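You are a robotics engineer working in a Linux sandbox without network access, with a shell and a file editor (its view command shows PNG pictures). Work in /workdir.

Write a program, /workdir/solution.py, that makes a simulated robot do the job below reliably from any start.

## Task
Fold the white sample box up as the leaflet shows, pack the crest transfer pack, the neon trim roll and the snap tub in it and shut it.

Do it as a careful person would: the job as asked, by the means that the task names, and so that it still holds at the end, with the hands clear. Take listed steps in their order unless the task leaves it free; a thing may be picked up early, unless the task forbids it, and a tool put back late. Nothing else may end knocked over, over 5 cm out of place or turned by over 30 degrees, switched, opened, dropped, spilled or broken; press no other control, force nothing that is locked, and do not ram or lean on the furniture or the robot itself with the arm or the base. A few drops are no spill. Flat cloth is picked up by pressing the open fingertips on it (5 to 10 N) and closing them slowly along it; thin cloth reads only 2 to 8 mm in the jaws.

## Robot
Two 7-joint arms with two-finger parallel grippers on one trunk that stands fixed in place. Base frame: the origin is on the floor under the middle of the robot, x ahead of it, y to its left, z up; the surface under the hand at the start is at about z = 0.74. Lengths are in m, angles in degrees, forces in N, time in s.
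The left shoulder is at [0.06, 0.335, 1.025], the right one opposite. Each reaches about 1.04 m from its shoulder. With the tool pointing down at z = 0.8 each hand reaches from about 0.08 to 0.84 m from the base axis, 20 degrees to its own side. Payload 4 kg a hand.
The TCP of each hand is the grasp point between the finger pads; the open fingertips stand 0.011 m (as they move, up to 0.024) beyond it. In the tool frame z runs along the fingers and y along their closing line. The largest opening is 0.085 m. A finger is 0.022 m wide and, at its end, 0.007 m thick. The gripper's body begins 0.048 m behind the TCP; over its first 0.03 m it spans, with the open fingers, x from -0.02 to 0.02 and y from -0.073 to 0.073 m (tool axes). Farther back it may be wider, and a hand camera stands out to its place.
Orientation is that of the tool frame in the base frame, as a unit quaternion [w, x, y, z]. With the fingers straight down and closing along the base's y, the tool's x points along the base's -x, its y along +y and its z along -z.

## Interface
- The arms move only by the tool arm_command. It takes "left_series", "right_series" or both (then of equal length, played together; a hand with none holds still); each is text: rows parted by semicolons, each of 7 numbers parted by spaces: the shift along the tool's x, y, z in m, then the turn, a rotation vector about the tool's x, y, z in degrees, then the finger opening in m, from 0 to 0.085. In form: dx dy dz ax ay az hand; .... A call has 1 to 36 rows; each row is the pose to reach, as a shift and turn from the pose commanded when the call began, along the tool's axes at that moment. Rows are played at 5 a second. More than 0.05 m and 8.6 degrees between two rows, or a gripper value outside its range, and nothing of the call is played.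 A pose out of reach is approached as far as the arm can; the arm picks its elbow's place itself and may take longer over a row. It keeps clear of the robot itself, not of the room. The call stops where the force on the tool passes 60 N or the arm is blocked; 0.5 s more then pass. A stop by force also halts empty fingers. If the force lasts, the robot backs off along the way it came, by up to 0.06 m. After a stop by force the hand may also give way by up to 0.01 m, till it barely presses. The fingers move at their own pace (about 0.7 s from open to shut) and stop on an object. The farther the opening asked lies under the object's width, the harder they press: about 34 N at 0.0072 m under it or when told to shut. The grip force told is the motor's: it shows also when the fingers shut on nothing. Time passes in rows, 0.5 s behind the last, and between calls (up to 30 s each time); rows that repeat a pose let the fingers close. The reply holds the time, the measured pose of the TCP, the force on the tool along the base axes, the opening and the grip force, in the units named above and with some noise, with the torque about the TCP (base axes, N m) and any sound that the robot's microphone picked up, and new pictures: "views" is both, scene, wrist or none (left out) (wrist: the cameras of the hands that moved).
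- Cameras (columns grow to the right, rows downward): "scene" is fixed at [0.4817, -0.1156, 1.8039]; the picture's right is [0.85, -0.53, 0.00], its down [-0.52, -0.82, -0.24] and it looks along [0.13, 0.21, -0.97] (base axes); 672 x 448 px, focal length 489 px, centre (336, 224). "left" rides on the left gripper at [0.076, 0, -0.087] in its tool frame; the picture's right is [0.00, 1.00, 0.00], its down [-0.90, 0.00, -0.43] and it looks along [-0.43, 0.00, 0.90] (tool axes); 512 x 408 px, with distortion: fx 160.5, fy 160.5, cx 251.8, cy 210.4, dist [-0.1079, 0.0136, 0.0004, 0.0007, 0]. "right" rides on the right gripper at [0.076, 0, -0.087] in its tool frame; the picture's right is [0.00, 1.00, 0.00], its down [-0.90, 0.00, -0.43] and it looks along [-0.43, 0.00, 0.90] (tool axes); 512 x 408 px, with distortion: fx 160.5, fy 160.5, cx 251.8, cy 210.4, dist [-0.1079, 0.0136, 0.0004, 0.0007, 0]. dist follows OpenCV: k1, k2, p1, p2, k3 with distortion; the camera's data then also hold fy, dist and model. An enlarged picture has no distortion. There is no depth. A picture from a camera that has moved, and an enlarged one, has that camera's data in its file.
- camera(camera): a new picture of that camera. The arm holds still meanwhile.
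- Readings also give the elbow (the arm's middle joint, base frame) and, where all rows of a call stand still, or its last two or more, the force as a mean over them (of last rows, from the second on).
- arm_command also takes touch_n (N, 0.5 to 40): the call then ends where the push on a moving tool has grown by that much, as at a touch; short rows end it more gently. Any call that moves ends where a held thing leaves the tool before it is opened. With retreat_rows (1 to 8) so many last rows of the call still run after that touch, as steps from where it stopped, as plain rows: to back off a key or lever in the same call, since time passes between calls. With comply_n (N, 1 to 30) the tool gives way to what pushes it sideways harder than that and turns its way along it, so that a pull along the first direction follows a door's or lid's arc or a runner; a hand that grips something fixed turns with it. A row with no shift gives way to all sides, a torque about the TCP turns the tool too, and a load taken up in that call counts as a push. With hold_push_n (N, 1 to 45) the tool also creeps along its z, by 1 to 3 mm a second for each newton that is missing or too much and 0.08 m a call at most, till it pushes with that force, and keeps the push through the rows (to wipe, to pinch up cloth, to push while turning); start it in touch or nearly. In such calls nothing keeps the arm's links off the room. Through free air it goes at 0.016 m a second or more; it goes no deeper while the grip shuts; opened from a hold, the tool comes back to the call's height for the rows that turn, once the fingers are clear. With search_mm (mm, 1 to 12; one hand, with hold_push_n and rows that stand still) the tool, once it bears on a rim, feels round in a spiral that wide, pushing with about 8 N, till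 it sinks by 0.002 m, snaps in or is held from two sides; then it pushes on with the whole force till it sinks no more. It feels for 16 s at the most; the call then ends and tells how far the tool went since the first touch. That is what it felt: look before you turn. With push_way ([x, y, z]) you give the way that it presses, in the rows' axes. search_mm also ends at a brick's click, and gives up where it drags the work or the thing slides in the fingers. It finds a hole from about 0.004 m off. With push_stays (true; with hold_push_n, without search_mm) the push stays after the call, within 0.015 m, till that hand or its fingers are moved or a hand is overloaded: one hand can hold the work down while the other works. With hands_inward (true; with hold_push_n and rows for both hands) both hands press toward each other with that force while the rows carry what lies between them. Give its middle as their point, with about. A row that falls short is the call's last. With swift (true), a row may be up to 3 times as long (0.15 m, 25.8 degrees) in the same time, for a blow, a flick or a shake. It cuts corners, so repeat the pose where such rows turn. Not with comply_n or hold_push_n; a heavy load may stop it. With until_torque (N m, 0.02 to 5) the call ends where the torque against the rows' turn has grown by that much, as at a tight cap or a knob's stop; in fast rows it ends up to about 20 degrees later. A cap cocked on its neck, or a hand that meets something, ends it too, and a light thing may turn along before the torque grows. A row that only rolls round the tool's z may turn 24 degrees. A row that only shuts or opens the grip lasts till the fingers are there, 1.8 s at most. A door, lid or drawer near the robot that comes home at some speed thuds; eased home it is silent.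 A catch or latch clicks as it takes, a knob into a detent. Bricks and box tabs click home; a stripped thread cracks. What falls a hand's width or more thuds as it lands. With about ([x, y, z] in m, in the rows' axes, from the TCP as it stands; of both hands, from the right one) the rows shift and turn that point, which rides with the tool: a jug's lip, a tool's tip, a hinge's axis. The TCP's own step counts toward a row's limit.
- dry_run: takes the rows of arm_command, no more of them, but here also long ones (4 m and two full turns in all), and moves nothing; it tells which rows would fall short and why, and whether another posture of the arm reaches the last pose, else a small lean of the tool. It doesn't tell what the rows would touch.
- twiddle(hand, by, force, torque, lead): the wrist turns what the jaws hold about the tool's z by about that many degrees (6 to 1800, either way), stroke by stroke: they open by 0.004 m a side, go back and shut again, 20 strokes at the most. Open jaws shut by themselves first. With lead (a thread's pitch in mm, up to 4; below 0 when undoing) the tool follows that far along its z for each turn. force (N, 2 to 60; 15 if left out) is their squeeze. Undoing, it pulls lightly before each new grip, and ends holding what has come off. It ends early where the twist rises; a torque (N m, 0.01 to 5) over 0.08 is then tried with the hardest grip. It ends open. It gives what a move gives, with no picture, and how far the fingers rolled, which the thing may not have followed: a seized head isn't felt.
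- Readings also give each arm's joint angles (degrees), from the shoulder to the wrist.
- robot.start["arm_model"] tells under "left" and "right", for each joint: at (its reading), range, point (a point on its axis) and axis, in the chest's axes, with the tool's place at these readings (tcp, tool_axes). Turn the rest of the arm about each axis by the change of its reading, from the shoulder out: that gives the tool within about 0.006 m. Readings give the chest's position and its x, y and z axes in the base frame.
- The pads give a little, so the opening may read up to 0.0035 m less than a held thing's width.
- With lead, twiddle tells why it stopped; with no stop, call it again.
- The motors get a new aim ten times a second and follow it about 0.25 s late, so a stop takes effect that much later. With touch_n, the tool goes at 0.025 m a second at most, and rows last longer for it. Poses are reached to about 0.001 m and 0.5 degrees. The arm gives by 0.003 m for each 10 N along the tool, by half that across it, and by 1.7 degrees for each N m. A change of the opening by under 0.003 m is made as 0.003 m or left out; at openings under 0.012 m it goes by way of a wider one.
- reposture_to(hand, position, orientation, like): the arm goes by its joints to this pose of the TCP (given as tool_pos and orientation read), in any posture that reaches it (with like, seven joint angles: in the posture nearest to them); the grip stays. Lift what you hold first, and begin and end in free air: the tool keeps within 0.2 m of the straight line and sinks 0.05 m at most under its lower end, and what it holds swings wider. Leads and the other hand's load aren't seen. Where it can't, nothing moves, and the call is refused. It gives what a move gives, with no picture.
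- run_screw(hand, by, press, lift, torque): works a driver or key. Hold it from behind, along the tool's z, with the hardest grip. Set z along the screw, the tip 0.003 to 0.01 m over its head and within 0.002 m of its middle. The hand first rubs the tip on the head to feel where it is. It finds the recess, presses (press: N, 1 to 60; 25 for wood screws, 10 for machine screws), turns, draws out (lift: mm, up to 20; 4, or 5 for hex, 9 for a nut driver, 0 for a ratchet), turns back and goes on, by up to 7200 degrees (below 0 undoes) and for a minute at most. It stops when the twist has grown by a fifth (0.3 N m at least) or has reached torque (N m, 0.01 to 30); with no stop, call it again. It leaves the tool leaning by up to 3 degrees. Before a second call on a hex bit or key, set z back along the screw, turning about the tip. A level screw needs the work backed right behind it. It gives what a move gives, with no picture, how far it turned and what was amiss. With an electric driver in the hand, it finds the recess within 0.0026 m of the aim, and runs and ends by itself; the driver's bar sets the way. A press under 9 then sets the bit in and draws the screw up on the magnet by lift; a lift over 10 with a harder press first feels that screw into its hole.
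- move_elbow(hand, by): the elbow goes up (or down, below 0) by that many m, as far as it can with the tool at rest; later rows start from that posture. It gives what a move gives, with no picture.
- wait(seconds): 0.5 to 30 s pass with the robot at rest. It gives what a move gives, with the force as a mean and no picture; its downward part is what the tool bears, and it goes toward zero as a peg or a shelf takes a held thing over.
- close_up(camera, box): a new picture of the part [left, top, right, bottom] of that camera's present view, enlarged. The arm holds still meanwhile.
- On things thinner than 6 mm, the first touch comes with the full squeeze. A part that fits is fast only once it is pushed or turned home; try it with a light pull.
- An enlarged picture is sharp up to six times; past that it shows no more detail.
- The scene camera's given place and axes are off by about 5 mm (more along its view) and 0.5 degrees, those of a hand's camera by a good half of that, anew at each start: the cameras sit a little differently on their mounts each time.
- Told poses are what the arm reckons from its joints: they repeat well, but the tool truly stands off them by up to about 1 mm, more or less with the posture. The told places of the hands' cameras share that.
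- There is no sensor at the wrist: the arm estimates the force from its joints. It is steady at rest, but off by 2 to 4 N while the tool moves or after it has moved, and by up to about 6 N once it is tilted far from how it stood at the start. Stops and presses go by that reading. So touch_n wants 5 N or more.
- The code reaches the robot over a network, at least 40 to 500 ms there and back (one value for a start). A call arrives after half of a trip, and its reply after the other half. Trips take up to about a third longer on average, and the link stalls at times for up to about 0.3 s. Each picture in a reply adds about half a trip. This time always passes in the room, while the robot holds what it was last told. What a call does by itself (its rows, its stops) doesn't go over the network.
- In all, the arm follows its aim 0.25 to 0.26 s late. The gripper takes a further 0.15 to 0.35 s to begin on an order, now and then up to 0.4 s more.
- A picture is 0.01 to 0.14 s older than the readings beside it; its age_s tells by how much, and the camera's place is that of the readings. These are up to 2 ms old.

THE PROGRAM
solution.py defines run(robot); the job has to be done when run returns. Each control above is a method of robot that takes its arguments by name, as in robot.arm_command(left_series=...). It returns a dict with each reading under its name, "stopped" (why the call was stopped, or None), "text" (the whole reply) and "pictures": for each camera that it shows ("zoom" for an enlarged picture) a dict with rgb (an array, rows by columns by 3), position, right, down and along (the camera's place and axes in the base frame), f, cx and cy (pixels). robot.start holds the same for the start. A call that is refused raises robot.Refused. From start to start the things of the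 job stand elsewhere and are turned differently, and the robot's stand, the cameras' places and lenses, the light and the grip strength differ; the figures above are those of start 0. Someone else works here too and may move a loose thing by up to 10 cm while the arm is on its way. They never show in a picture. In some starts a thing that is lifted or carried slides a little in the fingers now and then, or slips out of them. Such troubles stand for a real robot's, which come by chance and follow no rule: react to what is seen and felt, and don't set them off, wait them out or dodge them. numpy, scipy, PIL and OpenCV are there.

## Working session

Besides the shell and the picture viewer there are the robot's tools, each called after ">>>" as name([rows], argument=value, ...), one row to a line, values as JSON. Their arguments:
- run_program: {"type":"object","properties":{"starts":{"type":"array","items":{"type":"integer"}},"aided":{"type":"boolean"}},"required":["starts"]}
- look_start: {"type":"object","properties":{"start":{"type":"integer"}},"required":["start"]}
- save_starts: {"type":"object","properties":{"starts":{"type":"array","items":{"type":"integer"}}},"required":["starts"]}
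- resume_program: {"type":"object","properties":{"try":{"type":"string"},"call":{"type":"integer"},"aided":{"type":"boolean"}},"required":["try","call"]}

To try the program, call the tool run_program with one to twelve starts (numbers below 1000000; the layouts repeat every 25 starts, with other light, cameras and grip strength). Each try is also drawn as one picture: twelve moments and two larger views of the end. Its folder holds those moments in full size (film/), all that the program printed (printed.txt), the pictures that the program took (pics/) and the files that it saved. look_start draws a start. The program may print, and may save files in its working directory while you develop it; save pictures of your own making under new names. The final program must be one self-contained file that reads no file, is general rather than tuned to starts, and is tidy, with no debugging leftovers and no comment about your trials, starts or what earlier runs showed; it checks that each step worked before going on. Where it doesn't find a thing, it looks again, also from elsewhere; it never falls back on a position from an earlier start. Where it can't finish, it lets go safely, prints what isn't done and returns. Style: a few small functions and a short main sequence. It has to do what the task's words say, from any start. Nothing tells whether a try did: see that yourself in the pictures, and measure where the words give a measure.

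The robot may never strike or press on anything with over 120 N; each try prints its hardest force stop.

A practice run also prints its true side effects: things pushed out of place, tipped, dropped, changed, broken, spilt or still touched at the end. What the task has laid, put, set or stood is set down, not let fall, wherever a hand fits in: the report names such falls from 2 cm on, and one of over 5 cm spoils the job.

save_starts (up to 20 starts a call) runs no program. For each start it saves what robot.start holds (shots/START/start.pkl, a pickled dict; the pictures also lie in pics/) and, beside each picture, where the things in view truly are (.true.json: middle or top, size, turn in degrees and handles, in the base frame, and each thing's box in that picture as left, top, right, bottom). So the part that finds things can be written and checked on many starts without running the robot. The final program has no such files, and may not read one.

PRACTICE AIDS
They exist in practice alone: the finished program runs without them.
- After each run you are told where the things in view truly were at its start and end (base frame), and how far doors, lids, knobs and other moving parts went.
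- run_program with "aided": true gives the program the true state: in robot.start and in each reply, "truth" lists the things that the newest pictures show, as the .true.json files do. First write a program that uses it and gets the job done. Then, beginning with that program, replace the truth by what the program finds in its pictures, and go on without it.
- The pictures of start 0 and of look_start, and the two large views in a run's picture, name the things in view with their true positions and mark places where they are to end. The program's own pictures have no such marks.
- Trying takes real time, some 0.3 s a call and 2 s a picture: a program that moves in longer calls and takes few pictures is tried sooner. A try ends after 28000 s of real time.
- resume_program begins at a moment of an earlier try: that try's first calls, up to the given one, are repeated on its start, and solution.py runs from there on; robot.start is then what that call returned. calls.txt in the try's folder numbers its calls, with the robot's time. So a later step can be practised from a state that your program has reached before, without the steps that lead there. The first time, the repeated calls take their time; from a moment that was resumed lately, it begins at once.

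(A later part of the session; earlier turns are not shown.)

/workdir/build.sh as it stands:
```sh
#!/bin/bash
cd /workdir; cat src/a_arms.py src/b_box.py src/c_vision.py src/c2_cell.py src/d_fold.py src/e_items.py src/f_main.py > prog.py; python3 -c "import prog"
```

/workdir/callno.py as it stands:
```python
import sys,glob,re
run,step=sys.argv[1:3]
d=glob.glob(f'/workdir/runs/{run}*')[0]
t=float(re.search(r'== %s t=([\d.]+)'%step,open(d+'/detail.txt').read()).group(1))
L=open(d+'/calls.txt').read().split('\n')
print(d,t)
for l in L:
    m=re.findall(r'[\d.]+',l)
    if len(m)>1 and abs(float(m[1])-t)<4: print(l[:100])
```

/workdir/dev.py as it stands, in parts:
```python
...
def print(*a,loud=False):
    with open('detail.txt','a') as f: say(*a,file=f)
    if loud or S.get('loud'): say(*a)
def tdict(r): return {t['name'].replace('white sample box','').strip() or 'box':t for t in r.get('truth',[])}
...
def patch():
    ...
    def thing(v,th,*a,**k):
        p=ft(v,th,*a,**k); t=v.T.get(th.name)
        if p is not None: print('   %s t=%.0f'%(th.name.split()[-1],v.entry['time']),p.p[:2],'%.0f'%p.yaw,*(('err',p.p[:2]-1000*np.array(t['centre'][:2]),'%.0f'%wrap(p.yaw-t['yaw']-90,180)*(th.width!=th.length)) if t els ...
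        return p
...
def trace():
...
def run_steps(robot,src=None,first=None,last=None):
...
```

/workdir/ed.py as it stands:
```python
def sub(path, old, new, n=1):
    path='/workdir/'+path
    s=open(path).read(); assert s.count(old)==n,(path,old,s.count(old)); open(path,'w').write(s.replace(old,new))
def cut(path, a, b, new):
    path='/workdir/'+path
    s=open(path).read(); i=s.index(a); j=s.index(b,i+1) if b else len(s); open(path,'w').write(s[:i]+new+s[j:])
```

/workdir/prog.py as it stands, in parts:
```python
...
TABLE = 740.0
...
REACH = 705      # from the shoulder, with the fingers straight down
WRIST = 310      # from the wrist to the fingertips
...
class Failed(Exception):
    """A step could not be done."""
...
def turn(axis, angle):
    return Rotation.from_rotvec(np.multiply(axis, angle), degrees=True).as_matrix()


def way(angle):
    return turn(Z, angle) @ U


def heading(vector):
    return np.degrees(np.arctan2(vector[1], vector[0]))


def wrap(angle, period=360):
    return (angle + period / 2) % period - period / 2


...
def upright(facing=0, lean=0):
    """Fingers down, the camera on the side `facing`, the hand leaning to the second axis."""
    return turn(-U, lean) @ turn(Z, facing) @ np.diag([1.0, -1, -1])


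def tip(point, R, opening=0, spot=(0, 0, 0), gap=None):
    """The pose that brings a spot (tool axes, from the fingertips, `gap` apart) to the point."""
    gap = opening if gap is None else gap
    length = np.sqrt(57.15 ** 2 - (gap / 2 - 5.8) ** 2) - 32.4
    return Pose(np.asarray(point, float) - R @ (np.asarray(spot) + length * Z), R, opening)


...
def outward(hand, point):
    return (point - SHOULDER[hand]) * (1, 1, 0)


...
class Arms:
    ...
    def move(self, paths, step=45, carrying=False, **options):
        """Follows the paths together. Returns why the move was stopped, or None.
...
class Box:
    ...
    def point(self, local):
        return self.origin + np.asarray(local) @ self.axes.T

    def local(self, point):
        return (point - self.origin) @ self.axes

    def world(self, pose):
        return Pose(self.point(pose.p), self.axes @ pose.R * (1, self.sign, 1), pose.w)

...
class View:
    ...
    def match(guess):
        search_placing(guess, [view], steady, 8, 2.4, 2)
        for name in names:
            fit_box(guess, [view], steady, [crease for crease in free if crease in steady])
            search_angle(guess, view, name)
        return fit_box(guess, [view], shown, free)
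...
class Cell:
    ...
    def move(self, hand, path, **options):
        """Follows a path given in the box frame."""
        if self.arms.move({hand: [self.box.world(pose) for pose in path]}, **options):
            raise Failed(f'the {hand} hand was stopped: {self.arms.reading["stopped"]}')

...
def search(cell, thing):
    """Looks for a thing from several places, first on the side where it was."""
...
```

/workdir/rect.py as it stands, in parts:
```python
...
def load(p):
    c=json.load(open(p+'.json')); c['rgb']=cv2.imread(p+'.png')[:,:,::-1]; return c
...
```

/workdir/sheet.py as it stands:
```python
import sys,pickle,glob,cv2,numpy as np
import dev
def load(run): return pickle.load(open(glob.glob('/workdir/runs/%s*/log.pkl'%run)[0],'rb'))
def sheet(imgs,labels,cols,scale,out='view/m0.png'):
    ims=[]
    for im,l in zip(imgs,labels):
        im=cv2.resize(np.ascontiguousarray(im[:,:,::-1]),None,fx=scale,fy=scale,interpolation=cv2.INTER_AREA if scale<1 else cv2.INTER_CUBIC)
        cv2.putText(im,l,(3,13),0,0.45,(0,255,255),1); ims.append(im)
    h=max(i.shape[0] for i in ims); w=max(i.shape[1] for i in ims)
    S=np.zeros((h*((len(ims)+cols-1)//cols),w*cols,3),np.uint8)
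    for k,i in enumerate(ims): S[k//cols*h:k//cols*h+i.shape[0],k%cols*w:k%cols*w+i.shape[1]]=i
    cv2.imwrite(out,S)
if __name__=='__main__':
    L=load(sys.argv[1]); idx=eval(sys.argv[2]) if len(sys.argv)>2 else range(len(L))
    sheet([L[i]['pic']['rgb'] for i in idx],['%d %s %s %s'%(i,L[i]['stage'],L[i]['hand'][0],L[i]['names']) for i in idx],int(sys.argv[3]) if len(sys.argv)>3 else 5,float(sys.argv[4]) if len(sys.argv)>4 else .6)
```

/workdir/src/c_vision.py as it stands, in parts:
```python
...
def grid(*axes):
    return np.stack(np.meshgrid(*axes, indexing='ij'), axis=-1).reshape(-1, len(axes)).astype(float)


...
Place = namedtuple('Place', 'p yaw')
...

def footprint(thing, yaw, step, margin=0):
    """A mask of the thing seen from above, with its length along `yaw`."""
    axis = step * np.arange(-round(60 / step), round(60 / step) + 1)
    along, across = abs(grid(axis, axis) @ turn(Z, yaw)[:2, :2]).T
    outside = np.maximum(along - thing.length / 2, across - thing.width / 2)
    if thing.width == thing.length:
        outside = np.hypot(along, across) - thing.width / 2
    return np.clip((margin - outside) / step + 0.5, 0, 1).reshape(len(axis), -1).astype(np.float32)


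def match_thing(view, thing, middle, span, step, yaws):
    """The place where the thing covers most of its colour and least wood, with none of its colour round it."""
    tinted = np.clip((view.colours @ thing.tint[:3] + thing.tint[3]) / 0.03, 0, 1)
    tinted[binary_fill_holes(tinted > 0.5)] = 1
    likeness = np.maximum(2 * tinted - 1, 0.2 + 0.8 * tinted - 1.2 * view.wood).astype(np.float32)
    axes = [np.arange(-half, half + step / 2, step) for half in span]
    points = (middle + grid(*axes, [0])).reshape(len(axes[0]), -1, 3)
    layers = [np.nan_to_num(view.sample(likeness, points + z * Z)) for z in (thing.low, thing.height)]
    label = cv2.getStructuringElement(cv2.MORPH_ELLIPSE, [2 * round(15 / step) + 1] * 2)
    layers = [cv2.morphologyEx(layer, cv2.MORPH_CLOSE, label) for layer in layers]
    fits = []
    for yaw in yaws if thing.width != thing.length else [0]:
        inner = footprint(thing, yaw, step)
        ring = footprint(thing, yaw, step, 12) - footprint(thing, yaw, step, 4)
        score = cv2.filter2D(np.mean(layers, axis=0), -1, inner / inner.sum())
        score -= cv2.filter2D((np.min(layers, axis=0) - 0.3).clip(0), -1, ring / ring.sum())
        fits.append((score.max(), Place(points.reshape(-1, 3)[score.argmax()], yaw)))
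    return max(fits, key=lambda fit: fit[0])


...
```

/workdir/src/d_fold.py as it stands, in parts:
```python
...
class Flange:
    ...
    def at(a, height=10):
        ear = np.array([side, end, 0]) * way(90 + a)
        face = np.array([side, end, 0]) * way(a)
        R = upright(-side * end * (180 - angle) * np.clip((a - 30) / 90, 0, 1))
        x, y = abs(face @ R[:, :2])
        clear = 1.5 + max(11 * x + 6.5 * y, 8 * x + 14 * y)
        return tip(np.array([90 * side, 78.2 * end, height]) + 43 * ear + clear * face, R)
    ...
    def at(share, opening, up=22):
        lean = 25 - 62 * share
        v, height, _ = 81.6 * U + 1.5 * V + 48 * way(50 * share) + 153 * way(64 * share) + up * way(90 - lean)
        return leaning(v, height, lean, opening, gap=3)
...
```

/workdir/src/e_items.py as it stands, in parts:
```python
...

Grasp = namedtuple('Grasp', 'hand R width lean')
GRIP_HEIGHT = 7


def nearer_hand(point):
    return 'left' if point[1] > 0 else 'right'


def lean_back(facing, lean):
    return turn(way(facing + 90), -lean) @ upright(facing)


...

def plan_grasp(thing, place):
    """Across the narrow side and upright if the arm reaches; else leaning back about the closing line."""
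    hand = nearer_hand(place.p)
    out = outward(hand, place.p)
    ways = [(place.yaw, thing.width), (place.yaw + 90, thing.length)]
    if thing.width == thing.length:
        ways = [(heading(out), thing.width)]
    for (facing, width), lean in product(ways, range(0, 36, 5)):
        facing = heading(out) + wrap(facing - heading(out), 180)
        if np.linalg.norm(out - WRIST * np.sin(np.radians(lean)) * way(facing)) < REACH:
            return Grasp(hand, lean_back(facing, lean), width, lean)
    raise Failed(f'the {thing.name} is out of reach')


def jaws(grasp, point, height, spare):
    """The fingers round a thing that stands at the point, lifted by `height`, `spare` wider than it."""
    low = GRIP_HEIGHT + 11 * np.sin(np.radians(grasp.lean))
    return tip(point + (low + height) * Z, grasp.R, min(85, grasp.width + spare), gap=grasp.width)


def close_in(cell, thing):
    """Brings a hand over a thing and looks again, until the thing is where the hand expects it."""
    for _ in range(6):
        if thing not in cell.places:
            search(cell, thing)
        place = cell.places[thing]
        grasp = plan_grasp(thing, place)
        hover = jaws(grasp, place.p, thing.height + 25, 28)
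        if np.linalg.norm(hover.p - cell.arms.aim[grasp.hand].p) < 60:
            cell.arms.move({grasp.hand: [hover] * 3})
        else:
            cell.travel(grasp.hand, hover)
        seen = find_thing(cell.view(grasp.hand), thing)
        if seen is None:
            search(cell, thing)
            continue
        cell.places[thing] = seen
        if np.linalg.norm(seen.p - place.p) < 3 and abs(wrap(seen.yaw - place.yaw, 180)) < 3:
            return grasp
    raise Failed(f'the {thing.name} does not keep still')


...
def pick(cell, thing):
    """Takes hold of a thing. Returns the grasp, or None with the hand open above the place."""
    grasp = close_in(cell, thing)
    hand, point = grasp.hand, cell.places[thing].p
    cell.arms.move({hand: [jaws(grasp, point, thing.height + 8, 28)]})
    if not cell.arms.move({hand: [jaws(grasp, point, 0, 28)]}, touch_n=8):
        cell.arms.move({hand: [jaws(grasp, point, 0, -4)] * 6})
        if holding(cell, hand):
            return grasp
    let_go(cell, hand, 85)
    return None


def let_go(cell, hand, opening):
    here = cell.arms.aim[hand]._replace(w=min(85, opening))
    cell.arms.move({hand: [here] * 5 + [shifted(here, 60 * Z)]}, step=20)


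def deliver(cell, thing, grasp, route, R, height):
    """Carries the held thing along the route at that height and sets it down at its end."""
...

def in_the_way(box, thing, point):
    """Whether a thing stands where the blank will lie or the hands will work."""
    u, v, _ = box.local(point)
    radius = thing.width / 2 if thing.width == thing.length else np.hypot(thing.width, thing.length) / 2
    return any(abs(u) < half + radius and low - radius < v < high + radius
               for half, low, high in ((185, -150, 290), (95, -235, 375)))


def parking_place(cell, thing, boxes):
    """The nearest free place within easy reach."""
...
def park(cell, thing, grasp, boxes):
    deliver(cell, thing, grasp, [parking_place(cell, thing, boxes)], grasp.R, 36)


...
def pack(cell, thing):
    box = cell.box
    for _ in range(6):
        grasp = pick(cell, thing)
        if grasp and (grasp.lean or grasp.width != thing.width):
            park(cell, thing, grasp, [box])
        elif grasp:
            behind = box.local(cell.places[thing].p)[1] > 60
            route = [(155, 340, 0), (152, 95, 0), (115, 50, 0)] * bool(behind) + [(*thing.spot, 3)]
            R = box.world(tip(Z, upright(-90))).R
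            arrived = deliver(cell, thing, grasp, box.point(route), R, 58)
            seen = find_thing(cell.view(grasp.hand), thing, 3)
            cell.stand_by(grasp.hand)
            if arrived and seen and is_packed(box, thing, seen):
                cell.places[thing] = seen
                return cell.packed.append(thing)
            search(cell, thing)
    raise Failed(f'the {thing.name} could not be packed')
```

```bash
cd /workdir; cp prog.py good_070.py; cat runs/070_start0/detail.txt; cat > summ.py <<'EOF'
import sys,glob,re
for d in sorted(glob.glob('/workdir/runs/%s_*'%sys.argv[1])):
    L=open(d+'/detail.txt').read().split('\n')
    st=[(m.group(1),float(m.group(2))) for l in L if (m:=re.match(r'== (\w+) t=([\d.]+)',l))]
    print(d.split('/')[-1],' '.join('%s=%.0f'%(a[0].split('_')[-1],b[1]-a[1]) for a,b in zip(st,st[1:])))
    for l in L:
        m=re.search(r'err (-?[\d.]+),(-?[\d.]+),(-?[\d.]+)',l)
        m2=re.search(r'err \[\s*(-?[\d.]+)\s+(-?[\d.]+)\s*\]',l)
        m3=re.search(r'\*(\w+) (-?\d+)/(-?\d+)',l)
        if (m and max(abs(float(m.group(1))),abs(float(m.group(2))))>1.6) or (m2 and max(abs(float(m2.group(1))),abs(float(m2.group(2))))>5) or (m3 and (abs(int(m3.group(2))-int(m3.group(3)))>8 or int(m3.group(3))<20)) or 'stopped' in l and 'pack' not in l and 'deliver' not in l or 'thud' in l or 'reach' in l or 'left the tool' in l: print('   ',l.strip()[:130])
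    print('    outlines',[l.split()[1] for l in L if 'outline' in l])
EOF
python3 summ.py 070
```

```text
== survey_table t=0.0
   pack t=21 [586.5 423.9] 52 err [3.5 0.9] 2
   roll t=21 [ 575.2 -288.1] 0 err [  3.2 -10.1] 
   tub t=21 [ 719.2 -348.1] 0 err [ 5.2 -9.1] 
   pack t=26 [585.3 429.3] 58 err [2.3 6.3] 8
   roll t=26 [ 573.3 -278. ] 0 err [1.3 0. ] 
   tub t=26 [ 714.5 -337.5] 0 err [0.5 1.5] 
== calibrate_cameras t=34.5
   seen t=38 r n=93 612.6,-26.1,-17.0 err 0.6,1.9,-0.0 
   seen t=44 r n=131 610.7,-27.4,-17.0 err -1.3,0.6,0.0 
   seen t=50 r n=96 611.4,-27.8,-16.7 err -0.6,0.2,0.3 
   seen t=61 l n=104 611.3,-30.1,-17.0 err -0.7,-2.1,0.0 
   seen t=67 l n=139 617.7,-26.4,-16.7 err 5.7,1.6,0.3 
   seen t=73 l n=122 613.8,-20.8,-16.9 err 1.8,7.2,0.1 
== place_blank t=80.4
   roll t=83 [ 572.6 -278.7] 0 err [ 0.6 -0.7] 
   TRUE MOVE neon trim roll [ 572. -278.  752.] -> [ 571. -320.  752.] tilt 0
   roll t=100 [ 571.2 -320.1] 0 err [ 0.2 -0.1] 
   roll t=103 [ 571.2 -320.1] 0 err [ 0.2 -0.1] 
   seen t=110 r n=194 612.4,-27.8,-16.8 err 0.4,0.2,0.2 
   seen t=129 r n=186 560.4,-46.9,-4.8 err 0.4,0.1,0.2 
   seen t=145 r n=190 555.6,-52.8,-0.8 err 0.6,0.2,0.2 
== fold_sides t=150.0
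   seen t=157 r n=138 555.4,-52.7,-0.8 err 0.4,0.3,0.2 
   seen t=191 r n=117 554.7,-53.0,-1.0 err 0.7,0.0,-0.0 *fs 85/86
   seen t=222 r n=97 556.2,-53.4,-0.9 err 0.2,-0.4,0.1 *ns 87/87
== fold_ears t=222.3
   seen t=243 r n=113 556.4,-52.7,-1.0 err 0.4,0.3,0.0 *ffe 89/89
   seen t=263 r n=115 558.1,-52.1,-0.2 err 1.1,-0.1,-0.2 *nfe 91/91
   seen t=275 l n=143 555.9,-50.4,-0.2 err -0.1,0.6,-0.2 
   seen t=296 l n=155 556.1,-50.7,-0.2 err 0.1,0.3,-0.2 *fbe 90/88
   seen t=317 l n=159 556.0,-50.5,-0.2 err -0.0,0.5,-0.2 *nbe 91/89
== lock_front_wall t=324.5
   seen t=331 r n=113 555.7,-52.5,-0.3 err 0.7,-0.5,-0.3 
   t=388.9 ['roll_front_wall'] stopped in row 3 (right hand): the held thing left the tool; the comma 
   t=403.7 ['seat_tabs']  ['heard: click, click']
== fold_lid_edges t=422.7
   TRUE MOVE neon trim roll [ 571. -320.  752.] -> [ 571. -302.  752.] tilt 0
   seen t=425 l n=142 552.5,-50.8,-0.6 err 0.5,1.2,0.4 
   RESYNC t=434 left [-0.9 -1.7  0.4] 0.4
   seen t=434 l n=80 552.9,-50.6,-0.7 err -0.1,0.4,0.3 
   seen t=467 l n=74 553.2,-50.4,-0.6 err 0.2,0.6,0.4 *fwg 90/90
   seen t=498 l n=71 553.8,-50.4,-0.8 err -0.2,0.6,0.2 *nwg 94/95
   seen t=526 l n=56 554.0,-51.6,-0.7 err -0.0,-0.6,0.3 *f 49/51
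== raise_lid t=531.5
   RESYNC t=534 right [-1.3  2.4 -1.3] 0.4
   seen t=534 r n=113 553.4,-51.1,-0.8 err 0.4,0.9,0.2 
   seen t=577 r n=100 552.3,-52.2,-1.1 err 0.3,-0.2,-0.1 *bw 39/36
== pack_all t=576.9
   RESYNC t=590 left [ 1.5  0.3 -1.7] 0.2
   pack t=590 [583.9 423.2] 51 err [0.9 0.2] 0
   pack t=593 [583.9 423.2] 51 err [0.9 0.2] 0
   TRUE MOVE crest transfer pack [583. 423. 751.] -> [514. -51. 754.] tilt 0
   pack t=617 [513.3 -47.4] 88 err [-0.7  3.6] -0
   roll t=626 [ 571.2 -301.5] 0 err [0.2 0.5] 
   roll t=629 [ 571.2 -301.5] 0 err [0.2 0.5] 
   TRUE MOVE neon trim roll [ 571. -302.  752.] -> [588. -77. 755.] tilt 0
   roll t=647 [587.2 -74.2] 0 err [-0.8  2.8] 
   tub t=656 [ 715.2 -338.7] 0 err [1.2 0.3] 
   TRUE MOVE snap tub [ 714. -339.  755.] -> [591. -18. 758.] tilt 0
   tub t=674 [591.2 -17.5] 0 err [0.2 0.5] 
== shut_lid t=680.6
   seen t=684 r n=90 551.9,-52.0,-1.1 err -0.1,0.0,-0.1 *bw 39/36
   outline -86.5 fw=89 wt=93 iw=86 bw=87 lid=90 flap=89 fs=90 fbe=89 fwg=90 ns=90 nbe=89 nwg=95
   outline -86.0 fw=89 wt=93 iw=86 bw=87 lid=90 flap=89 fs=90 fwg=90 ns=90
== withdraw t=756.2
DONE t=763
070_start0 table=34 cameras=46 blank=70 sides=72 ears=102 wall=98 edges=109 lid=45 all=104 lid=76
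    roll t=21 [ 575.2 -288.1] 0 err [  3.2 -10.1]
    tub t=21 [ 719.2 -348.1] 0 err [ 5.2 -9.1]
    pack t=26 [585.3 429.3] 58 err [2.3 6.3] 8
    seen t=38 r n=93 612.6,-26.1,-17.0 err 0.6,1.9,-0.0
    seen t=61 l n=104 611.3,-30.1,-17.0 err -0.7,-2.1,0.0
    seen t=67 l n=139 617.7,-26.4,-16.7 err 5.7,1.6,0.3
    seen t=73 l n=122 613.8,-20.8,-16.9 err 1.8,7.2,0.1
    t=388.9 ['roll_front_wall'] stopped in row 3 (right hand): the held thing left the tool; the comma
    outlines ['-86.5', '-86.0']
070_start11 table=29 cameras=38 blank=20 sides=65 ears=90 wall=86 edges=95 lid=41 all=120 lid=68
    roll t=18 [ 754.  -424.8] 0 err [  7.  -20.8]
    tub t=18 [ 640.6 -348.1] 0 err [  3.6 -16.1]
    seen t=33 r n=78 586.7,-115.9,2.0 err -2.3,3.1,-0.0
    seen t=37 r n=101 586.3,-118.8,1.9 err -2.7,0.2,-0.1
    seen t=42 r n=66 588.6,-121.3,1.7 err -0.4,-2.3,-0.3
    seen t=52 l n=71 587.0,-118.4,2.1 err -2.0,0.6,0.1
    seen t=56 l n=92 592.8,-119.5,2.1 err 3.8,-0.5,0.1
    seen t=62 l n=80 594.0,-114.1,2.1 err 5.0,4.9,0.1
    t=474.4 ['close_in']  ['left hand out of reach, approached as far as the arm can: row 8 (row 8: joint 4 at its end (1 is at the sh
    t=518.8 ['close_in']  ['right hand out of reach, approached as far as the arm can: row 7 (row 7: joint 4 at its end (1 is at the s
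    t=551.8 ['deliver'] stopped in row 5 (right hand): the held thing left the tool; the comma
    outlines ['-86.0', '-84.5']
070_start12 table=30 cameras=37 blank=34 sides=64 ears=88 wall=110 edges=95 lid=43 all=117 lid=66
    pack t=20 [855.2 214.5] 24 err [7.2 1.5] 0
    roll t=23 [ 773.3 -315.4] 0 err [1.3 5.6]
    seen t=35 r n=144 640.9,-98.8,27.3 err 4.9,0.2,0.3
    seen t=39 r n=178 635.7,-93.3,27.3 err -0.3,5.7,0.3
    seen t=44 r n=134 630.8,-98.6,27.2 err -5.2,0.4,0.2
    seen t=53 l n=135 637.7,-105.0,27.0 err 1.7,-6.0,0.0
    seen t=58 l n=190 639.6,-97.1,27.0 err 3.6,1.9,-0.0
    seen t=62 l n=138 631.1,-94.4,26.9 err -4.9,4.6,-0.1
    seen t=210 l n=147 558.3,-52.8,1.3 err -1.7,0.2,-0.7
    seen t=229 l n=149 558.2,-53.0,1.3 err -1.8,0.0,-0.7 *fbe 91/88
    seen t=248 l n=159 558.3,-53.2,1.3 err -1.7,-0.2,-0.7 *nbe 91/89
    t=331.9 ['roll_front_wall'] stopped in row 13 (right hand): the held thing left the tool; the comm
    seen t=401 l n=73 556.3,-53.8,0.9 err -1.7,-0.8,-0.1 *fwg 90/90
    seen t=453 l n=60 557.2,-55.5,1.0 err -1.8,-1.5,-0.0 *f 49/51
    outlines ['-86.0', '-86.5']
070_start19 table=30 cameras=35 blank=55 sides=63 ears=87 wall=80 edges=92 lid=38 all=82 lid=63
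    roll t=20 [ 511.9 -378. ] 0 err [-2.1 -7. ]
    tub t=20 [ 635.9 -312.1] 0 err [-1.1 -5.1]
    pack t=23 [550.5 405.8] 166 err [4.5 7.8] 2
    seen t=33 l n=125 656.0,6.0,-28.5 err -3.0,-3.0,-0.5
    seen t=38 l n=144 660.9,6.1,-28.2 err 1.9,-2.9,-0.2
    seen t=42 l n=125 660.9,11.0,-28.5 err 1.9,2.0,-0.5
    seen t=51 r n=108 657.8,-0.1,-28.1 err -1.2,-9.1,-0.1
    seen t=55 r n=115 666.1,11.9,-27.8 err 7.1,2.9,0.2
    seen t=60 r n=93 657.6,11.6,-28.4 err -1.4,2.6,-0.4
    seen t=105 l n=184 562.4,69.3,-0.3 err -0.6,-1.7,-0.3
    seen t=203 l n=112 558.3,55.3,-0.0 err -0.7,-1.7,-0.0 *ffe 90/89
    outlines ['-86.5', '-86.5']
070_start5 table=30 cameras=38 blank=21 sides=67 ears=89 wall=83 edges=97 lid=42 all=105 lid=67
    pack t=23 [811.2 365.8] -2 err [ 6.2 -5.2] 2
    tub t=23 [ 573.3 -293.5] 0 err [ 5.3 -1.5]
    seen t=34 r n=77 603.2,-86.4,-13.8 err -1.8,0.6,0.2
    seen t=39 r n=87 606.1,-90.8,-14.0 err 1.1,-3.8,-0.0
    seen t=44 r n=56 609.2,-85.8,-13.6 err 4.2,1.2,0.4
    t=99.6 ['lift_edge']  ['right hand out of reach, approached as far as the arm can: row 5 (row 5: joint 4 at its end (1 is at the s
    seen t=175 r n=113 568.0,-23.8,-1.4 err 2.0,1.2,-0.4 *ffe 90/91
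    t=478.2 ['close_in']  ['left hand out of reach, approached as far as the arm can: row 8 (row 8: joint 4 at its end (1 is at the sh
    outlines ['-86.5', '-86.0']
070_start6 table=29 cameras=40 blank=47 sides=66 ears=93 wall=85 edges=99 lid=40 all=106 lid=68
    pack t=22 [579.9 327.9] 87 err [-1.1 -5.1] 1
    seen t=33 r n=75 637.8,-84.1,-1.4 err 2.8,1.9,-0.4
    seen t=38 r n=96 632.6,-83.7,-1.2 err -2.4,2.3,-0.2
    seen t=43 r n=72 632.5,-88.3,-1.2 err -2.5,-2.3,-0.2
    seen t=58 l n=93 634.0,-89.0,-1.4 err -1.0,-3.0,-0.4
    seen t=63 l n=73 638.2,-87.1,-1.4 err 3.2,-1.1,-0.4
    outlines ['-87.0', '-85.0']
070_start7 table=34 cameras=45 blank=50 sides=72 ears=103 wall=95 edges=107 lid=44 all=103 lid=75
    pack t=25 [695.9 409.8] 50 err [-5.1 -4.2] 4
    seen t=38 r n=136 662.8,-23.0,3.5 err -0.2,2.0,0.5
    seen t=43 r n=147 659.8,-24.7,3.5 err -3.2,0.3,0.5
    seen t=60 l n=70 659.3,-24.1,3.2 err -3.7,0.9,0.2
    seen t=66 l n=97 660.8,-27.9,3.5 err -2.2,-2.9,0.5
    seen t=72 l n=95 665.8,-27.5,3.2 err 2.8,-2.5,0.2
    t=366.6 ['roll_front_wall'] stopped in row 3 (right hand): the held thing left the tool; the comma
    seen t=401 l n=145 552.9,-50.6,-0.8 err 1.9,1.4,0.2
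    seen t=442 l n=75 553.1,-50.5,-0.7 err 2.1,1.5,0.3 *fwg 92/93
    seen t=472 l n=67 553.6,-50.3,-0.9 err 2.6,1.7,0.1 *nwg 93/94
    outlines ['-86.0', '-82.5']
070_start9 table=32 cameras=40 blank=83 sides=67 ears=93 wall=86 edges=98 lid=41 all=86 lid=69
    roll t=21 [ 583.9 -222. ] 0 err [2.9 6. ]
    tub t=21 [ 710.  -201.5] 0 err [0.  8.5]
    seen t=41 r n=100 647.1,11.8,20.7 err -1.9,0.8,0.7
    seen t=56 l n=68 647.2,8.4,19.9 err -1.8,-2.6,-0.1
    seen t=61 l n=92 646.4,8.9,20.5 err -2.6,-2.1,0.5
    seen t=67 l n=85 646.9,8.2,20.6 err -2.1,-2.8,0.6
    seen t=290 l n=159 559.2,-53.8,0.8 err -1.8,1.2,-0.2 *fbe 90/89
    seen t=309 l n=166 559.2,-54.1,0.8 err -1.8,0.9,-0.2 *nbe 91/90
    outlines ['-87.0', '-87.0']
```

View /workdir/runs/070_start0/film.png

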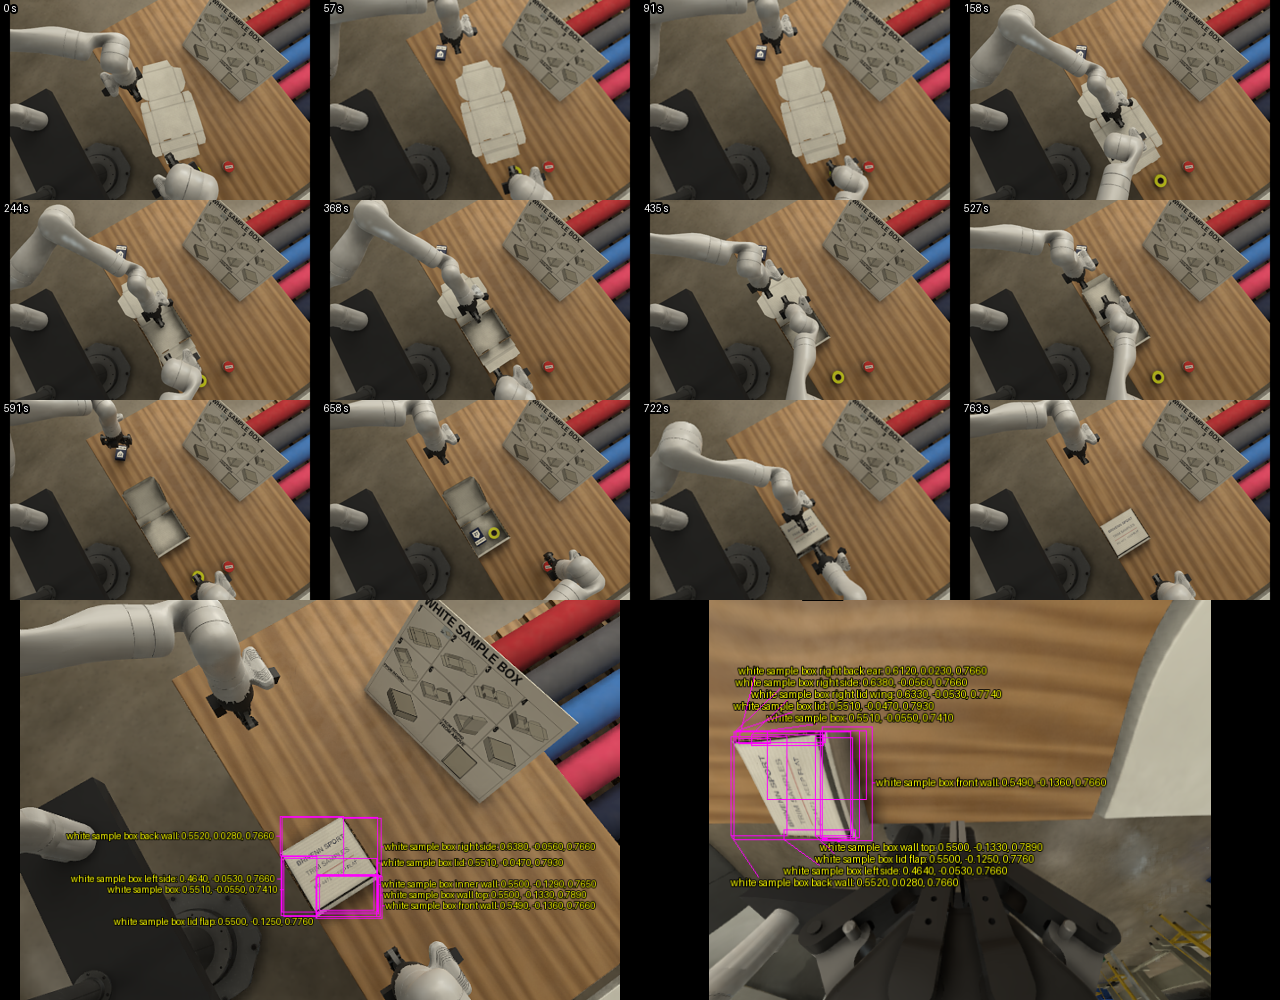

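```bash
cd /workdir && sed -n '/pack_all/,/shut_lid/p' runs/070_start11/detail.txt | cut -c1-140; sed -n '/lock_front/,/fold_lid/p' runs/070_start12/detail.txt| cut -c1-140; grep -A22 stand_front runs/070_start12/trace.txt | cut -c1-170 | head -34; python3 - <<'EOF'
import glob,json,pickle,re,numpy as np,dev
for d in sorted(glob.glob('runs/04[67]_*')+glob.glob('runs/070_*')):
    s=re.search(r'start(\d+)',d).group(1)
    T0={}
    for f in glob.glob(f'shots/{s}/pics/*.true.json'):
        j=json.load(open(f)); j=j if isinstance(j,list) else j.get('things',j)
        T0.update(dev.tdict({'truth':j}))
    L=pickle.load(open(d+'/log.pkl','rb')); o=[]
    for k in ('box','crest transfer pack','neon trim roll','snap tub'):
        first=next((e['T'][k] for e in L if k in e['T']),None)
        o.append('%.0f'%(1000*np.linalg.norm(np.array(first['centre'])-T0[k]['centre'])) if first and k in T0 else '?')
    print(d,o)
EOF
```

```text
== pack_all t=464.8
   t=474.4 ['close_in']  ['left hand out of reach, approached as far as the arm can: row 8 (row 8: joint 4 at its end (1 is at the shoulder)
   pack t=476 [790.5 292.6] 0 err [-0.5 -1.4] 1
   pack t=479 [790.5 293.3] -2 err [-0.5 -0.7] -0
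   TRUE MOVE crest transfer pack [791. 294. 751.] -> [736. 296. 751.] tilt 0
   pack t=492 [735.9 294.5] 0 err [-0.1 -1.5] 1
   t=508.1 ['deliver'] stopped in row 5 (left hand): the force on the tool changed by as much 
   TRUE MOVE crest transfer pack [736. 296. 751.] -> [516. -54. 754.] tilt 0
   pack t=511 [514.5 -53.5] 92 err [-1.5  0.5] 0
   t=518.8 ['close_in']  ['right hand out of reach, approached as far as the arm can: row 7 (row 7: joint 4 at its end (1 is at the shoulder
   roll t=521 [ 746.5 -404.1] 0 err [-0.5 -0.1] 
   TRUE MOVE neon trim roll [ 747. -404.  752.] -> [589. -79. 755.] tilt 0
   roll t=536 [588.6 -75.4] 0 err [-0.4  3.6] 
   tub t=544 [ 637.3 -331.4] 0 err [0.3 0.6] 
   t=551.8 ['deliver'] stopped in row 5 (right hand): the held thing left the tool; the comma 
   TRUE MOVE snap tub [ 637. -332.  755.] -> [ 653. -257.  755.] tilt 0
   tub t=554 [ 653.3 -256.8] 0 err [0.3 0.2] 
   tub t=560 [ 652.6 -256.1] 0 err [-0.4  0.9] 
   tub t=565 [ 652.6 -256.8] 0 err [-0.4  0.2] 
   TRUE MOVE snap tub [ 653. -257.  755.] -> [590. -20. 758.] tilt 0
   tub t=580 [589.8 -18.7] 0 err [-0.2  1.3] 
== shut_lid t=585.2
== lock_front_wall t=253.2
   seen t=259 r n=115 558.7,-52.9,1.5 err -0.3,0.1,0.5 
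   seen t=292 r n=126 558.8,-52.1,1.3 err -0.2,0.9,0.3 wt 0/10
   t=331.9 ['roll_front_wall'] stopped in row 13 (right hand): the held thing left the tool; the comm 
   t=347.3 ['seat_tabs']  ['heard: click, click']
== fold_lid_edges t=363.6
t=318.2 ['stand_front_wall'] l e[ 6.3 -3.7 20.6] F[-1.5  1.  36.5] w0.0  
t=321.9 ['stand_front_wall'] l e[ 6.3 -3.7 20.6] F[-1.6  1.1 36.7] w0.0  
t=326.7 ['stand_front_wall'] l e[ 6.3 -3.7 20.6] F[-1.5  1.  36.7] w0.0  
t=328.4 ['roll_front_wall'] l e[ 6.3 -3.7 20.6] F[-1.5  1.1 36.6] w0.0  
t=331.9 ['roll_front_wall'] l e[ 6.2 -3.5 21.6] F[-2.3  1.6  5.9] w0.0 | r e[ 0.6 -1.5 14. ] F[-1.   1.1  1.9] w49.7 stopped in row 13 (right hand): the held thing left t
t=335.1 ['roll_front_wall'] l e[ 6.2 -3.6 20.7] F[-1.9  0.4 37.9] w0.0  
t=337.6 ['roll_front_wall'] l e[ 6.2 -3.7 20.7] F[-1.9  0.5 37.9] w0.0  
t=338.6 ['seat_tabs'] l e[ 6.2 -3.7 20.7] F[-1.8  0.5 37.9] w0.0  
t=339.9 ['unhold']   
t=341.2 ['seat_tabs']   
t=343.4 ['hold']   
t=344.4 ['hold'] l e[ 2.7 -0.9  7.3] F[ 1.5 -0.7 14.1] w0.0  
t=347.3 ['seat_tabs'] l e[ 2.7 -0.7  5.9] F[ 1.9 -1.3 12.5] w0.0  ['heard: click, click']
t=350.2 ['seat_tabs'] l e[ 2.7 -0.8  5.9] F[ 2.  -1.7 12.3] w0.0  
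t=352.6 ['seat_tabs']   
t=354.8 ['seat_tabs']   
t=356.1 ['hold']   
t=357.1 ['hold'] r e[ 5.6  4.1 19.8] F[-2.   0.4 28.5] w0.0  
t=361.2 ['unhold']   
t=363.6 ['stand_by']   
t=365.7 ['look_down']   
t=368.1 ['fold_lid_edges']   
t=369.8 ['hold']   
t=370.8 ['hold'] r e[ 5.9  5.5 21.8] F[-2.5  3.1 24. ] w0.0  
t=372.3 ['look_down'] r e[ 5.9  5.4 21.7] F[-2.5  3.1 24.9] w0.0  
runs/046_start0 ['0', '0', '0', '0']
runs/046_start13 ['0', '0', '0', '0']
runs/046_start19 ['0', '0', '0', '0']
runs/047_start1 ['0', '0', '0', '0']
runs/047_start10 ['0', '0', '0', '0']
runs/047_start15 ['0', '0', '0', '0']
runs/047_start2 ['0', '0', '0', '0']
runs/047_start3 ['0', '0', '0', '0']
runs/047_start8 ['0', '0', '0', '0']
runs/070_start0 ['0', '0', '0', '0']
runs/070_start11 ['0', '0', '0', '0']
runs/070_start12 ['0', '0', '0', '0']
runs/070_start19 ['0', '0', '0', '0']
runs/070_start5 ['0', '0', '0', '0']
runs/070_start6 ['0', '0', '0', '0']
runs/070_start7 ['0', '0', '0', '0']
runs/070_start9 ['0', '0', '0', '0']
```

```bash
cd /workdir && grep -h "deliver" runs/04[67]_*/detail.txt runs/070_*/detail.txt | cut -c1-100; python3 - <<'EOF'
from ed import *
cut('src/c_vision.py','def footprint','def match_thing','''def outside(thing, yaw, offsets):
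    """How far points, given from its middle, lie outside a thing that has its length along `yaw`."""
    along, across = abs(offsets[:, :2] @ turn(Z, yaw)[:2, :2]).T
    if thing.width == thing.length:
        return np.hypot(along, across) - thing.width / 2
    return np.maximum(along - thing.length / 2, across - thing.width / 2)


def footprint(thing, yaw, step, margin=0):
    """A mask of the thing seen from above."""
    axis = step * np.arange(-round(60 / step), round(60 / step) + 1)
    mask = np.clip((margin - outside(thing, yaw, grid(axis, axis))) / step + 0.5, 0, 1)
    return mask.reshape(len(axis), -1).astype(np.float32)


''')
f='src/e_items.py'
sub(f,"""Grasp = namedtuple('Grasp', 'hand R width lean')
GRIP_HEIGHT = 7
""","""Grasp = namedtuple('Grasp', 'hand R lean width spare')
GRIP_HEIGHT = 7
OVER_THINGS, OVER_WALLS = 36, 63
""")
cut(f,'def plan_grasp','def jaws','''def finger_room(cell, thing, grasp):
    """How far the open fingers keep from the other things and from the walls of the box."""
    across = np.outer((-1, 1), (grasp.width + grasp.spare) / 2 + np.array([0, 6, 12])).ravel()
    points = cell.places[thing].p + grid((-11, 0, 11), across, [0]) @ grasp.R.T
    u, v, _ = abs(cell.box.local(points)).T
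    gaps = [outside(other, at.yaw, points - at.p) for other, at in cell.places.items() if other != thing]
    return np.min([abs(np.maximum(u - 87, v - 78)) - 3, *gaps])


def plan_grasp(cell, thing):
    """Where the fingers have room: across the narrow side and upright if the arm reaches, else leaning back."""
    place = cell.places[thing]
    hand = nearer_hand(place.p)
    out = outward(hand, place.p)
    ways = [(place.yaw, thing.width), (place.yaw + 90, thing.length)]
    if thing.width == thing.length:
        ways = [(heading(out) + angle, thing.width) for angle in sorted(range(-75, 90, 15), key=abs)]
    grasps = []
    for (facing, width), lean, spare in product(ways, range(0, 36, 5), (28, 12)):
        facing = heading(out) + wrap(facing - heading(out), 180)
        if np.linalg.norm(out - WRIST * np.sin(np.radians(lean)) * way(facing)) < REACH:
            grasps.append(Grasp(hand, lean_back(facing, lean), lean, width, spare))
    if not grasps:
        raise Failed(f'the {thing.name} is out of reach')
    return max(grasps, key=lambda grasp: min(finger_room(cell, thing, grasp), 8))


''')
sub(f,"""        grasp = plan_grasp(thing, place)
        hover = jaws(grasp, place.p, thing.height + 25, 28)
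""","""        grasp = plan_grasp(cell, thing)
        hover = jaws(grasp, place.p, 52, 28)
""")
sub(f,"""    cell.arms.move({hand: [jaws(grasp, point, thing.height + 8, 28)]})
    if not cell.arms.move({hand: [jaws(grasp, point, 0, 28)]}, touch_n=8):""","""    descent = [jaws(grasp, point, height, grasp.spare) for height in (52, 52, 52, 0)]
    if not cell.arms.move({hand: descent}, touch_n=8):""")
sub(f,"    let_go(cell, hand, 85)\n","    let_go(cell, hand, grasp.width + grasp.spare)\n")
sub(f,"((185, -150, 290), (95, -235, 375))","((185, -150, 290), (95, -235, 375), (25, -275, 0))")
sub(f,"""    deliver(cell, thing, grasp, [parking_place(cell, thing, boxes)], grasp.R, 36)""","""    height = OVER_WALLS if in_box(cell.box, cell.places[thing]) else OVER_THINGS
    deliver(cell, thing, grasp, [parking_place(cell, thing, boxes)], grasp.R, height)""")
sub(f,"def in_the_way(","""def in_box(box, place):
    return np.all(abs(box.local(place.p)) < 66)


def in_the_way(""")
sub(f,"box.point(route), R, 58)","box.point(route), R, OVER_WALLS)")
sub(f,"""    raise Failed(f'the {thing.name} could not be packed')""","""    if not in_box(box, cell.places[thing]):
        raise Failed(f'the {thing.name} could not be packed')""")
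EOF
./build.sh; python3 callno.py 070_start5 pack_all
cat > exp_drop.py <<'EOF'
from dev import *
def sabotage(drops):
    good=P.deliver
    def bad(cell,thing,grasp,route,R,height):
        k=thing.name.split()[-1]
        if height<50 or not drops.get(k): return good(cell,thing,grasp,route,R,height)
        spot,facing=drops[k].pop(0); print('   DROP',k,spot)
        hand,start=grasp.hand,cell.places[thing].p; turned=grasp._replace(R=cell.box.world(tip(Z,upright(facing))).R)
        route=[*route[:-1],cell.box.point((*spot,0))]
        path=[jaws(grasp,start,height,-4)]+[jaws(turned,p,height+TABLE-p[2],-4) for p in route]
        cell.arms.move({hand:path},step=30,carrying=True)
        let_go(cell,hand,grasp.width+7)
        cell.places[thing] = Place(cell.arms.aim[hand].p * (1, 1, 0) + TABLE * Z, heading(cell.arms.aim[hand].R[:, 0]))
        return False
    P.deliver=bad
    pg=P.plan_grasp
    def told(cell,thing):
        g=pg(cell,thing); print('   grasp',g.hand[0],'%.0f'%heading(g.R[:,0]),g[2:],'room %.1f'%finger_room(cell,thing,g)); return g
    P.plan_grasp=told
EOF
cat > solution.py <<'EOF'
import sys; sys.path.insert(0,'/workdir')
from exp_drop import *
def run(robot):
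    patch(); trace(); S['loud']=True
    sabotage({'pack':[((25,22),-90)],'roll':[((50,-48),-60)],'tub':[((20,-80),-50)]})
    run_steps(robot,'070_start5','pack_all','pack_all')
EOF
```

```text
   t=518.6 ['deliver'] stopped in row 5 (left hand): the force on the tool changed by as much 
   t=525.0 ['deliver'] stopped in row 4 (right hand): the held thing left the tool; the comma 
   t=87.1 ['deliver'] stopped in row 5 (left hand): the force on the tool changed by as much 
   t=539.4 ['deliver'] stopped in row 5 (left hand): the force on the tool changed by as much 
   t=537.7 ['deliver'] stopped in row 5 (left hand): the force on the tool changed by as much 
   t=508.1 ['deliver'] stopped in row 5 (left hand): the force on the tool changed by as much 
   t=551.8 ['deliver'] stopped in row 5 (right hand): the held thing left the tool; the comma 
   t=503.5 ['deliver'] stopped in row 5 (left hand): the force on the tool changed by as much 
   t=616.2 ['deliver'] stopped in row 5 (right hand): the force on the tool changed by as muc 
/workdir/runs/070_start5 467.6
186 464.7 s arm_command
187 467.6 s arm_command
188 467.8 s camera
189 468.1 s camera
```

>>> resume_program(try="runs/070_start5", call=189, aided=true)

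```text
start 5: the program ran to its end; ended at 560 s after 62 calls; force stops 0; side effects: none; picture: runs/071_start5/film.png
truly, at the start (base frame, m): white sample box middle [0.605, -0.087, 0.741], turned -14.0 degrees; crest transfer pack middle [0.805, 0.371, 0.751], turned 87.0 degrees; white sample box inside top [0.606, -0.085, 0.743], turned -14.0 degrees; neon trim roll middle [0.701, -0.373, 0.752], turned -72.0 degrees; snap tub middle [0.568, -0.292, 0.755], turned 94.0 degrees; white sample box inner wall middle [0.567, -0.242, 0.741], turned to 0.0 degrees (shut 90.0, open 0.0); white sample box left front ear middle [0.472, -0.165, 0.741], turned to -0.0 degrees (shut 90.0, open 0.0); white sample box wall top middle [0.573, -0.216, 0.741], turned to -0.0 degrees (shut 90.0, open 0.0); white sample box front wall middle [0.58, -0.19, 0.741], turned to -0.0 degrees (shut 90.0, open 0.0); white sample box left lid wing middle [0.558, 0.14, 0.741], turned to 0.0 degrees (shut 90.0, open 0.0); white sample box left back ear middle [0.523, 0.042, 0.741], turned to 0.0 degrees (shut 90.0, open 0.0); white sample box left side middle [0.498, -0.061, 0.741], turned to 0.0 degrees (shut 90.0, open 0.0); white sample box right front ear middle [0.687, -0.218, 0.741], turned to -0.0 degrees (shut 90.0, open 0.0); white sample box lid middle [0.655, 0.113, 0.741], turned to 0.0 degrees (shut 90.0, open 0.0); white sample box back wall middle [0.631, 0.016, 0.741], turned to -0.0 degrees (shut 90.0, open 0.0); white sample box lid flap middle [0.678, 0.206, 0.741], turned to 0.0 degrees (shut 90.0, open 0.0)
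truly, at the end (base frame, m): white sample box middle [0.567, -0.025, 0.741], turned 0.0 degrees; crest transfer pack middle [0.592, -0.003, 0.754], turned 0.0 degrees; white sample box inside top [0.567, -0.023, 0.743], turned 0.0 degrees; neon trim roll middle [0.701, -0.373, 0.752], turned -72.0 degrees; snap tub middle [0.567, -0.263, 0.755], turned 94.0 degrees; white sample box right back ear middle [0.627, 0.054, 0.766], turned to 88.1 degrees (shut 90.0, open 0.0); white sample box right side middle [0.653, -0.026, 0.766], turned to 89.3 degrees (shut 90.0, open 0.0); white sample box back wall middle [0.567, 0.076, 0.756], turned to 36.7 degrees (shut 90.0, open 0.0); white sample box wall top middle [0.566, -0.103, 0.789], turned to 90.7 degrees (shut 90.0, open 0.0); white sample box left back ear middle [0.507, 0.054, 0.766], turned to 89.1 degrees (shut 90.0, open 0.0); white sample box inner wall middle [0.566, -0.1, 0.766], turned to 88.5 degrees (shut 90.0, open 0.0); white sample box front wall middle [0.566, -0.107, 0.766], turned to 89.4 degrees (shut 90.0, open 0.0); white sample box left side middle [0.48, -0.024, 0.766], turned to 89.3 degrees (shut 90.0, open 0.0); white sample box right lid wing middle [0.65, 0.143, 0.836], turned to 90.5 degrees (shut 90.0, open 0.0); white sample box lid middle [0.568, 0.154, 0.82], turned to 3.7 degrees (shut 90.0, open 0.0); white sample box left lid wing middle [0.486, 0.145, 0.836], turned to 91.6 degrees (shut 90.0, open 0.0)
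truly, parts that move: white sample box inner wall turns from 90 (shut) to 0 (open) degrees: 0 at the start, 0 to 108.3 on the way, 88.5 at the end; white sample box left front ear turns from 90 (shut) to 0 (open) degrees: -0 at the start, -32.5 to 153.7 on the way, 89.6 at the end; white sample box wall top turns from 90 (shut) to 0 (open) degrees: -0 at the start, -0 to 97.6 on the way, 90.7 at the end; white sample box front wall turns from 90 (shut) to 0 (open) degrees: -0 at the start, -0 to 90.6 on the way, 89.4 at the end; white sample box left lid wing turns from 90 (shut) to 0 (open) degrees: 0 at the start, 0 to 154.8 on the way, 91.6 at the end; white sample box left back ear turns from 90 (shut) to 0 (open) degrees: 0 at the start, -32.5 to 150.6 on the way, 89.1 at the end; white sample box left side turns from 90 (shut) to 0 (open) degrees: 0 at the start, -0.1 to 147.8 on the way, 89.3 at the end; white sample box right front ear turns from 90 (shut) to 0 (open) degrees: -0 at the start, -19.2 to 153.7 on the way, 89.6 at the end
=548.2 ['close_in']  ['right hand out of reach, approached as far as the arm can: row 1 (row 1: the arm would meet the other arm; short by 0.02 m and 7.0 degrees)']
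   t=549.1 ['close_in']  ['right hand out of reach, approached as far as the arm can: row 1 (row 1: the arm would meet the other arm; short by 0.02 m and 7.0 degrees)']
   t=550.0 ['close_in']  ['right hand out of reach, approached as far as the arm can: row 1 (row 1: the arm would meet the other arm; short by 0.02 m and 7.0 degrees)']
   t=550.9 ['close_in']  ['right hand out of reach, approached as far as the arm can: row 1 (row 1: the arm would meet the other arm; short by 0.02 m and 7.0 degrees)']
   t=551.8 ['close_in']  ['right hand out of reach, approached as far as the arm can: row 1 (row 1: the arm would meet the other arm; short by 0.02 m and 7.0 degrees)']
   t=552.7 ['close_in']  ['right hand out of reach, approached as far as the arm can: row 1 (row 1: the arm would meet the other arm; short by 0.02 m and 7.0 degrees)']
   t=553.6 ['close_in']  ['right hand out of reach, approached as far as the arm can: row 1 (row 1: the arm would meet the other arm; short by 0.02 m and 7.0 degrees)']
   t=554.5 ['close_in']  ['right hand out of reach, approached as far as the arm can: row 1 (row 1: the arm would meet the other arm; short by 0.02 m and 7.0 degrees)']
   t=555.5 ['close_in']  ['right hand out of reach, approached as far as the arm can: row 1 (row 1: the arm would meet the other arm; short by 0.02 m and 7.0 degrees)']
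   t=556.4 ['close_in']  ['right hand out of reach, approached as far as the arm can: row 1 (row 1: the arm would meet the other arm; short by 0.02 m and 7.0 degrees)']
   t=557.2 ['close_in']  ['right hand out of reach, approached as far as the arm can: row 1 (row 1: the arm would meet the other arm; short by 0.02 m and 7.0 degrees)']
   t=558.2 ['close_in']  ['right hand out of reach, approached as far as the arm can: row 1 (row 1: the arm would meet the other arm; short by 0.02 m and 7.0 degrees)']
   t=559.1 ['close_in']  ['right hand out of reach, approached as far as the arm can: row 1 (row 1: the arm would meet the other arm; short by 0.02 m and 7.0 degrees)']
   t=560.0 ['close_in']  ['right hand out of reach, approached as far as the arm can: row 1 (row 1: the arm would meet the other arm; short by 0.02 m and 7.0 degrees)']
FAILED t=560 ['pack_all:1202', 'pack:1104', 'pick:1019', 'close_in:1002', 'travel:554', 'move:158'] Failed('the arm keeps being stopped')
```

```bash
cd /workdir && grep -v "meet the other" runs/071_start5/detail.txt | cut -c1-140; python3 - <<'EOF'
from sheet import *
L=load('071'); print(len(L),[(i,e['hand'][0],round(e['time'])) for i,e in enumerate(L)])
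EOF
python3 sheet.py 071 "range(-6,0)" 3 0.8
```

```text
== pack_all t=468.1
   grasp l -1 (10, 52, 28) room 258.7
   t=477.7 ['close_in']  ['left hand out of reach, approached as far as the arm can: row 8 (row 8: joint 4 at its end (1 is at the shoulder)
   pack t=480 [805.3 370.5] -3 err [ 0.3 -0.5] 0
   grasp l -3 (10, 52, 28) room 263.1
   pack t=482 [806.  369.8] -3 err [ 1.  -1.2] 0
   grasp l -3 (0, 52, 28) room 262.1
   TRUE MOVE crest transfer pack [805. 371. 751.] -> [728. 369. 751.] tilt 0
   pack t=498 [728.6 368.6] -3 err [ 0.6 -0.4] 0
   grasp l -3 (0, 52, 28) room 260.5
   pack t=500 [728.6 368.6] -3 err [ 0.6 -0.4] 0
   DROP pack (25, 22)
   RESYNC t=516 left [-0.4 -1.1  1.4] 0.3
   TRUE MOVE crest transfer pack [728. 369. 751.] -> [592.  -3. 754.] tilt 0
   pack t=516 [592.6  -2.2] 90 err [0.6 0.8] 0
   pack t=524 [594.5   2.5] 88 err [2.5 5.5] -2
   roll t=524 [ 702.5 -372.8] 0 err [1.5 0.2] 
   tub t=524 [ 570.  -260.8] 0 err [3.  2.2] 
   grasp l -92 (0, 52, 12) room 13.3
   pack t=532 [591.9  -0.8] 90 err [-0.1  2.2] 0
   grasp r 90 (0, 52, 12) room 16.0
FAILED t=560 ['pack_all:1202', 'pack:1104', 'pick:1019', 'close_in:1002', 'travel:554', 'move:158'] Failed('the arm keeps being stopped')
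7 [(0, 'l', 480), (1, 'l', 482), (2, 'l', 498), (3, 'l', 500), (4, 'l', 516), (5, 'r', 524), (6, 'l', 532)]
```

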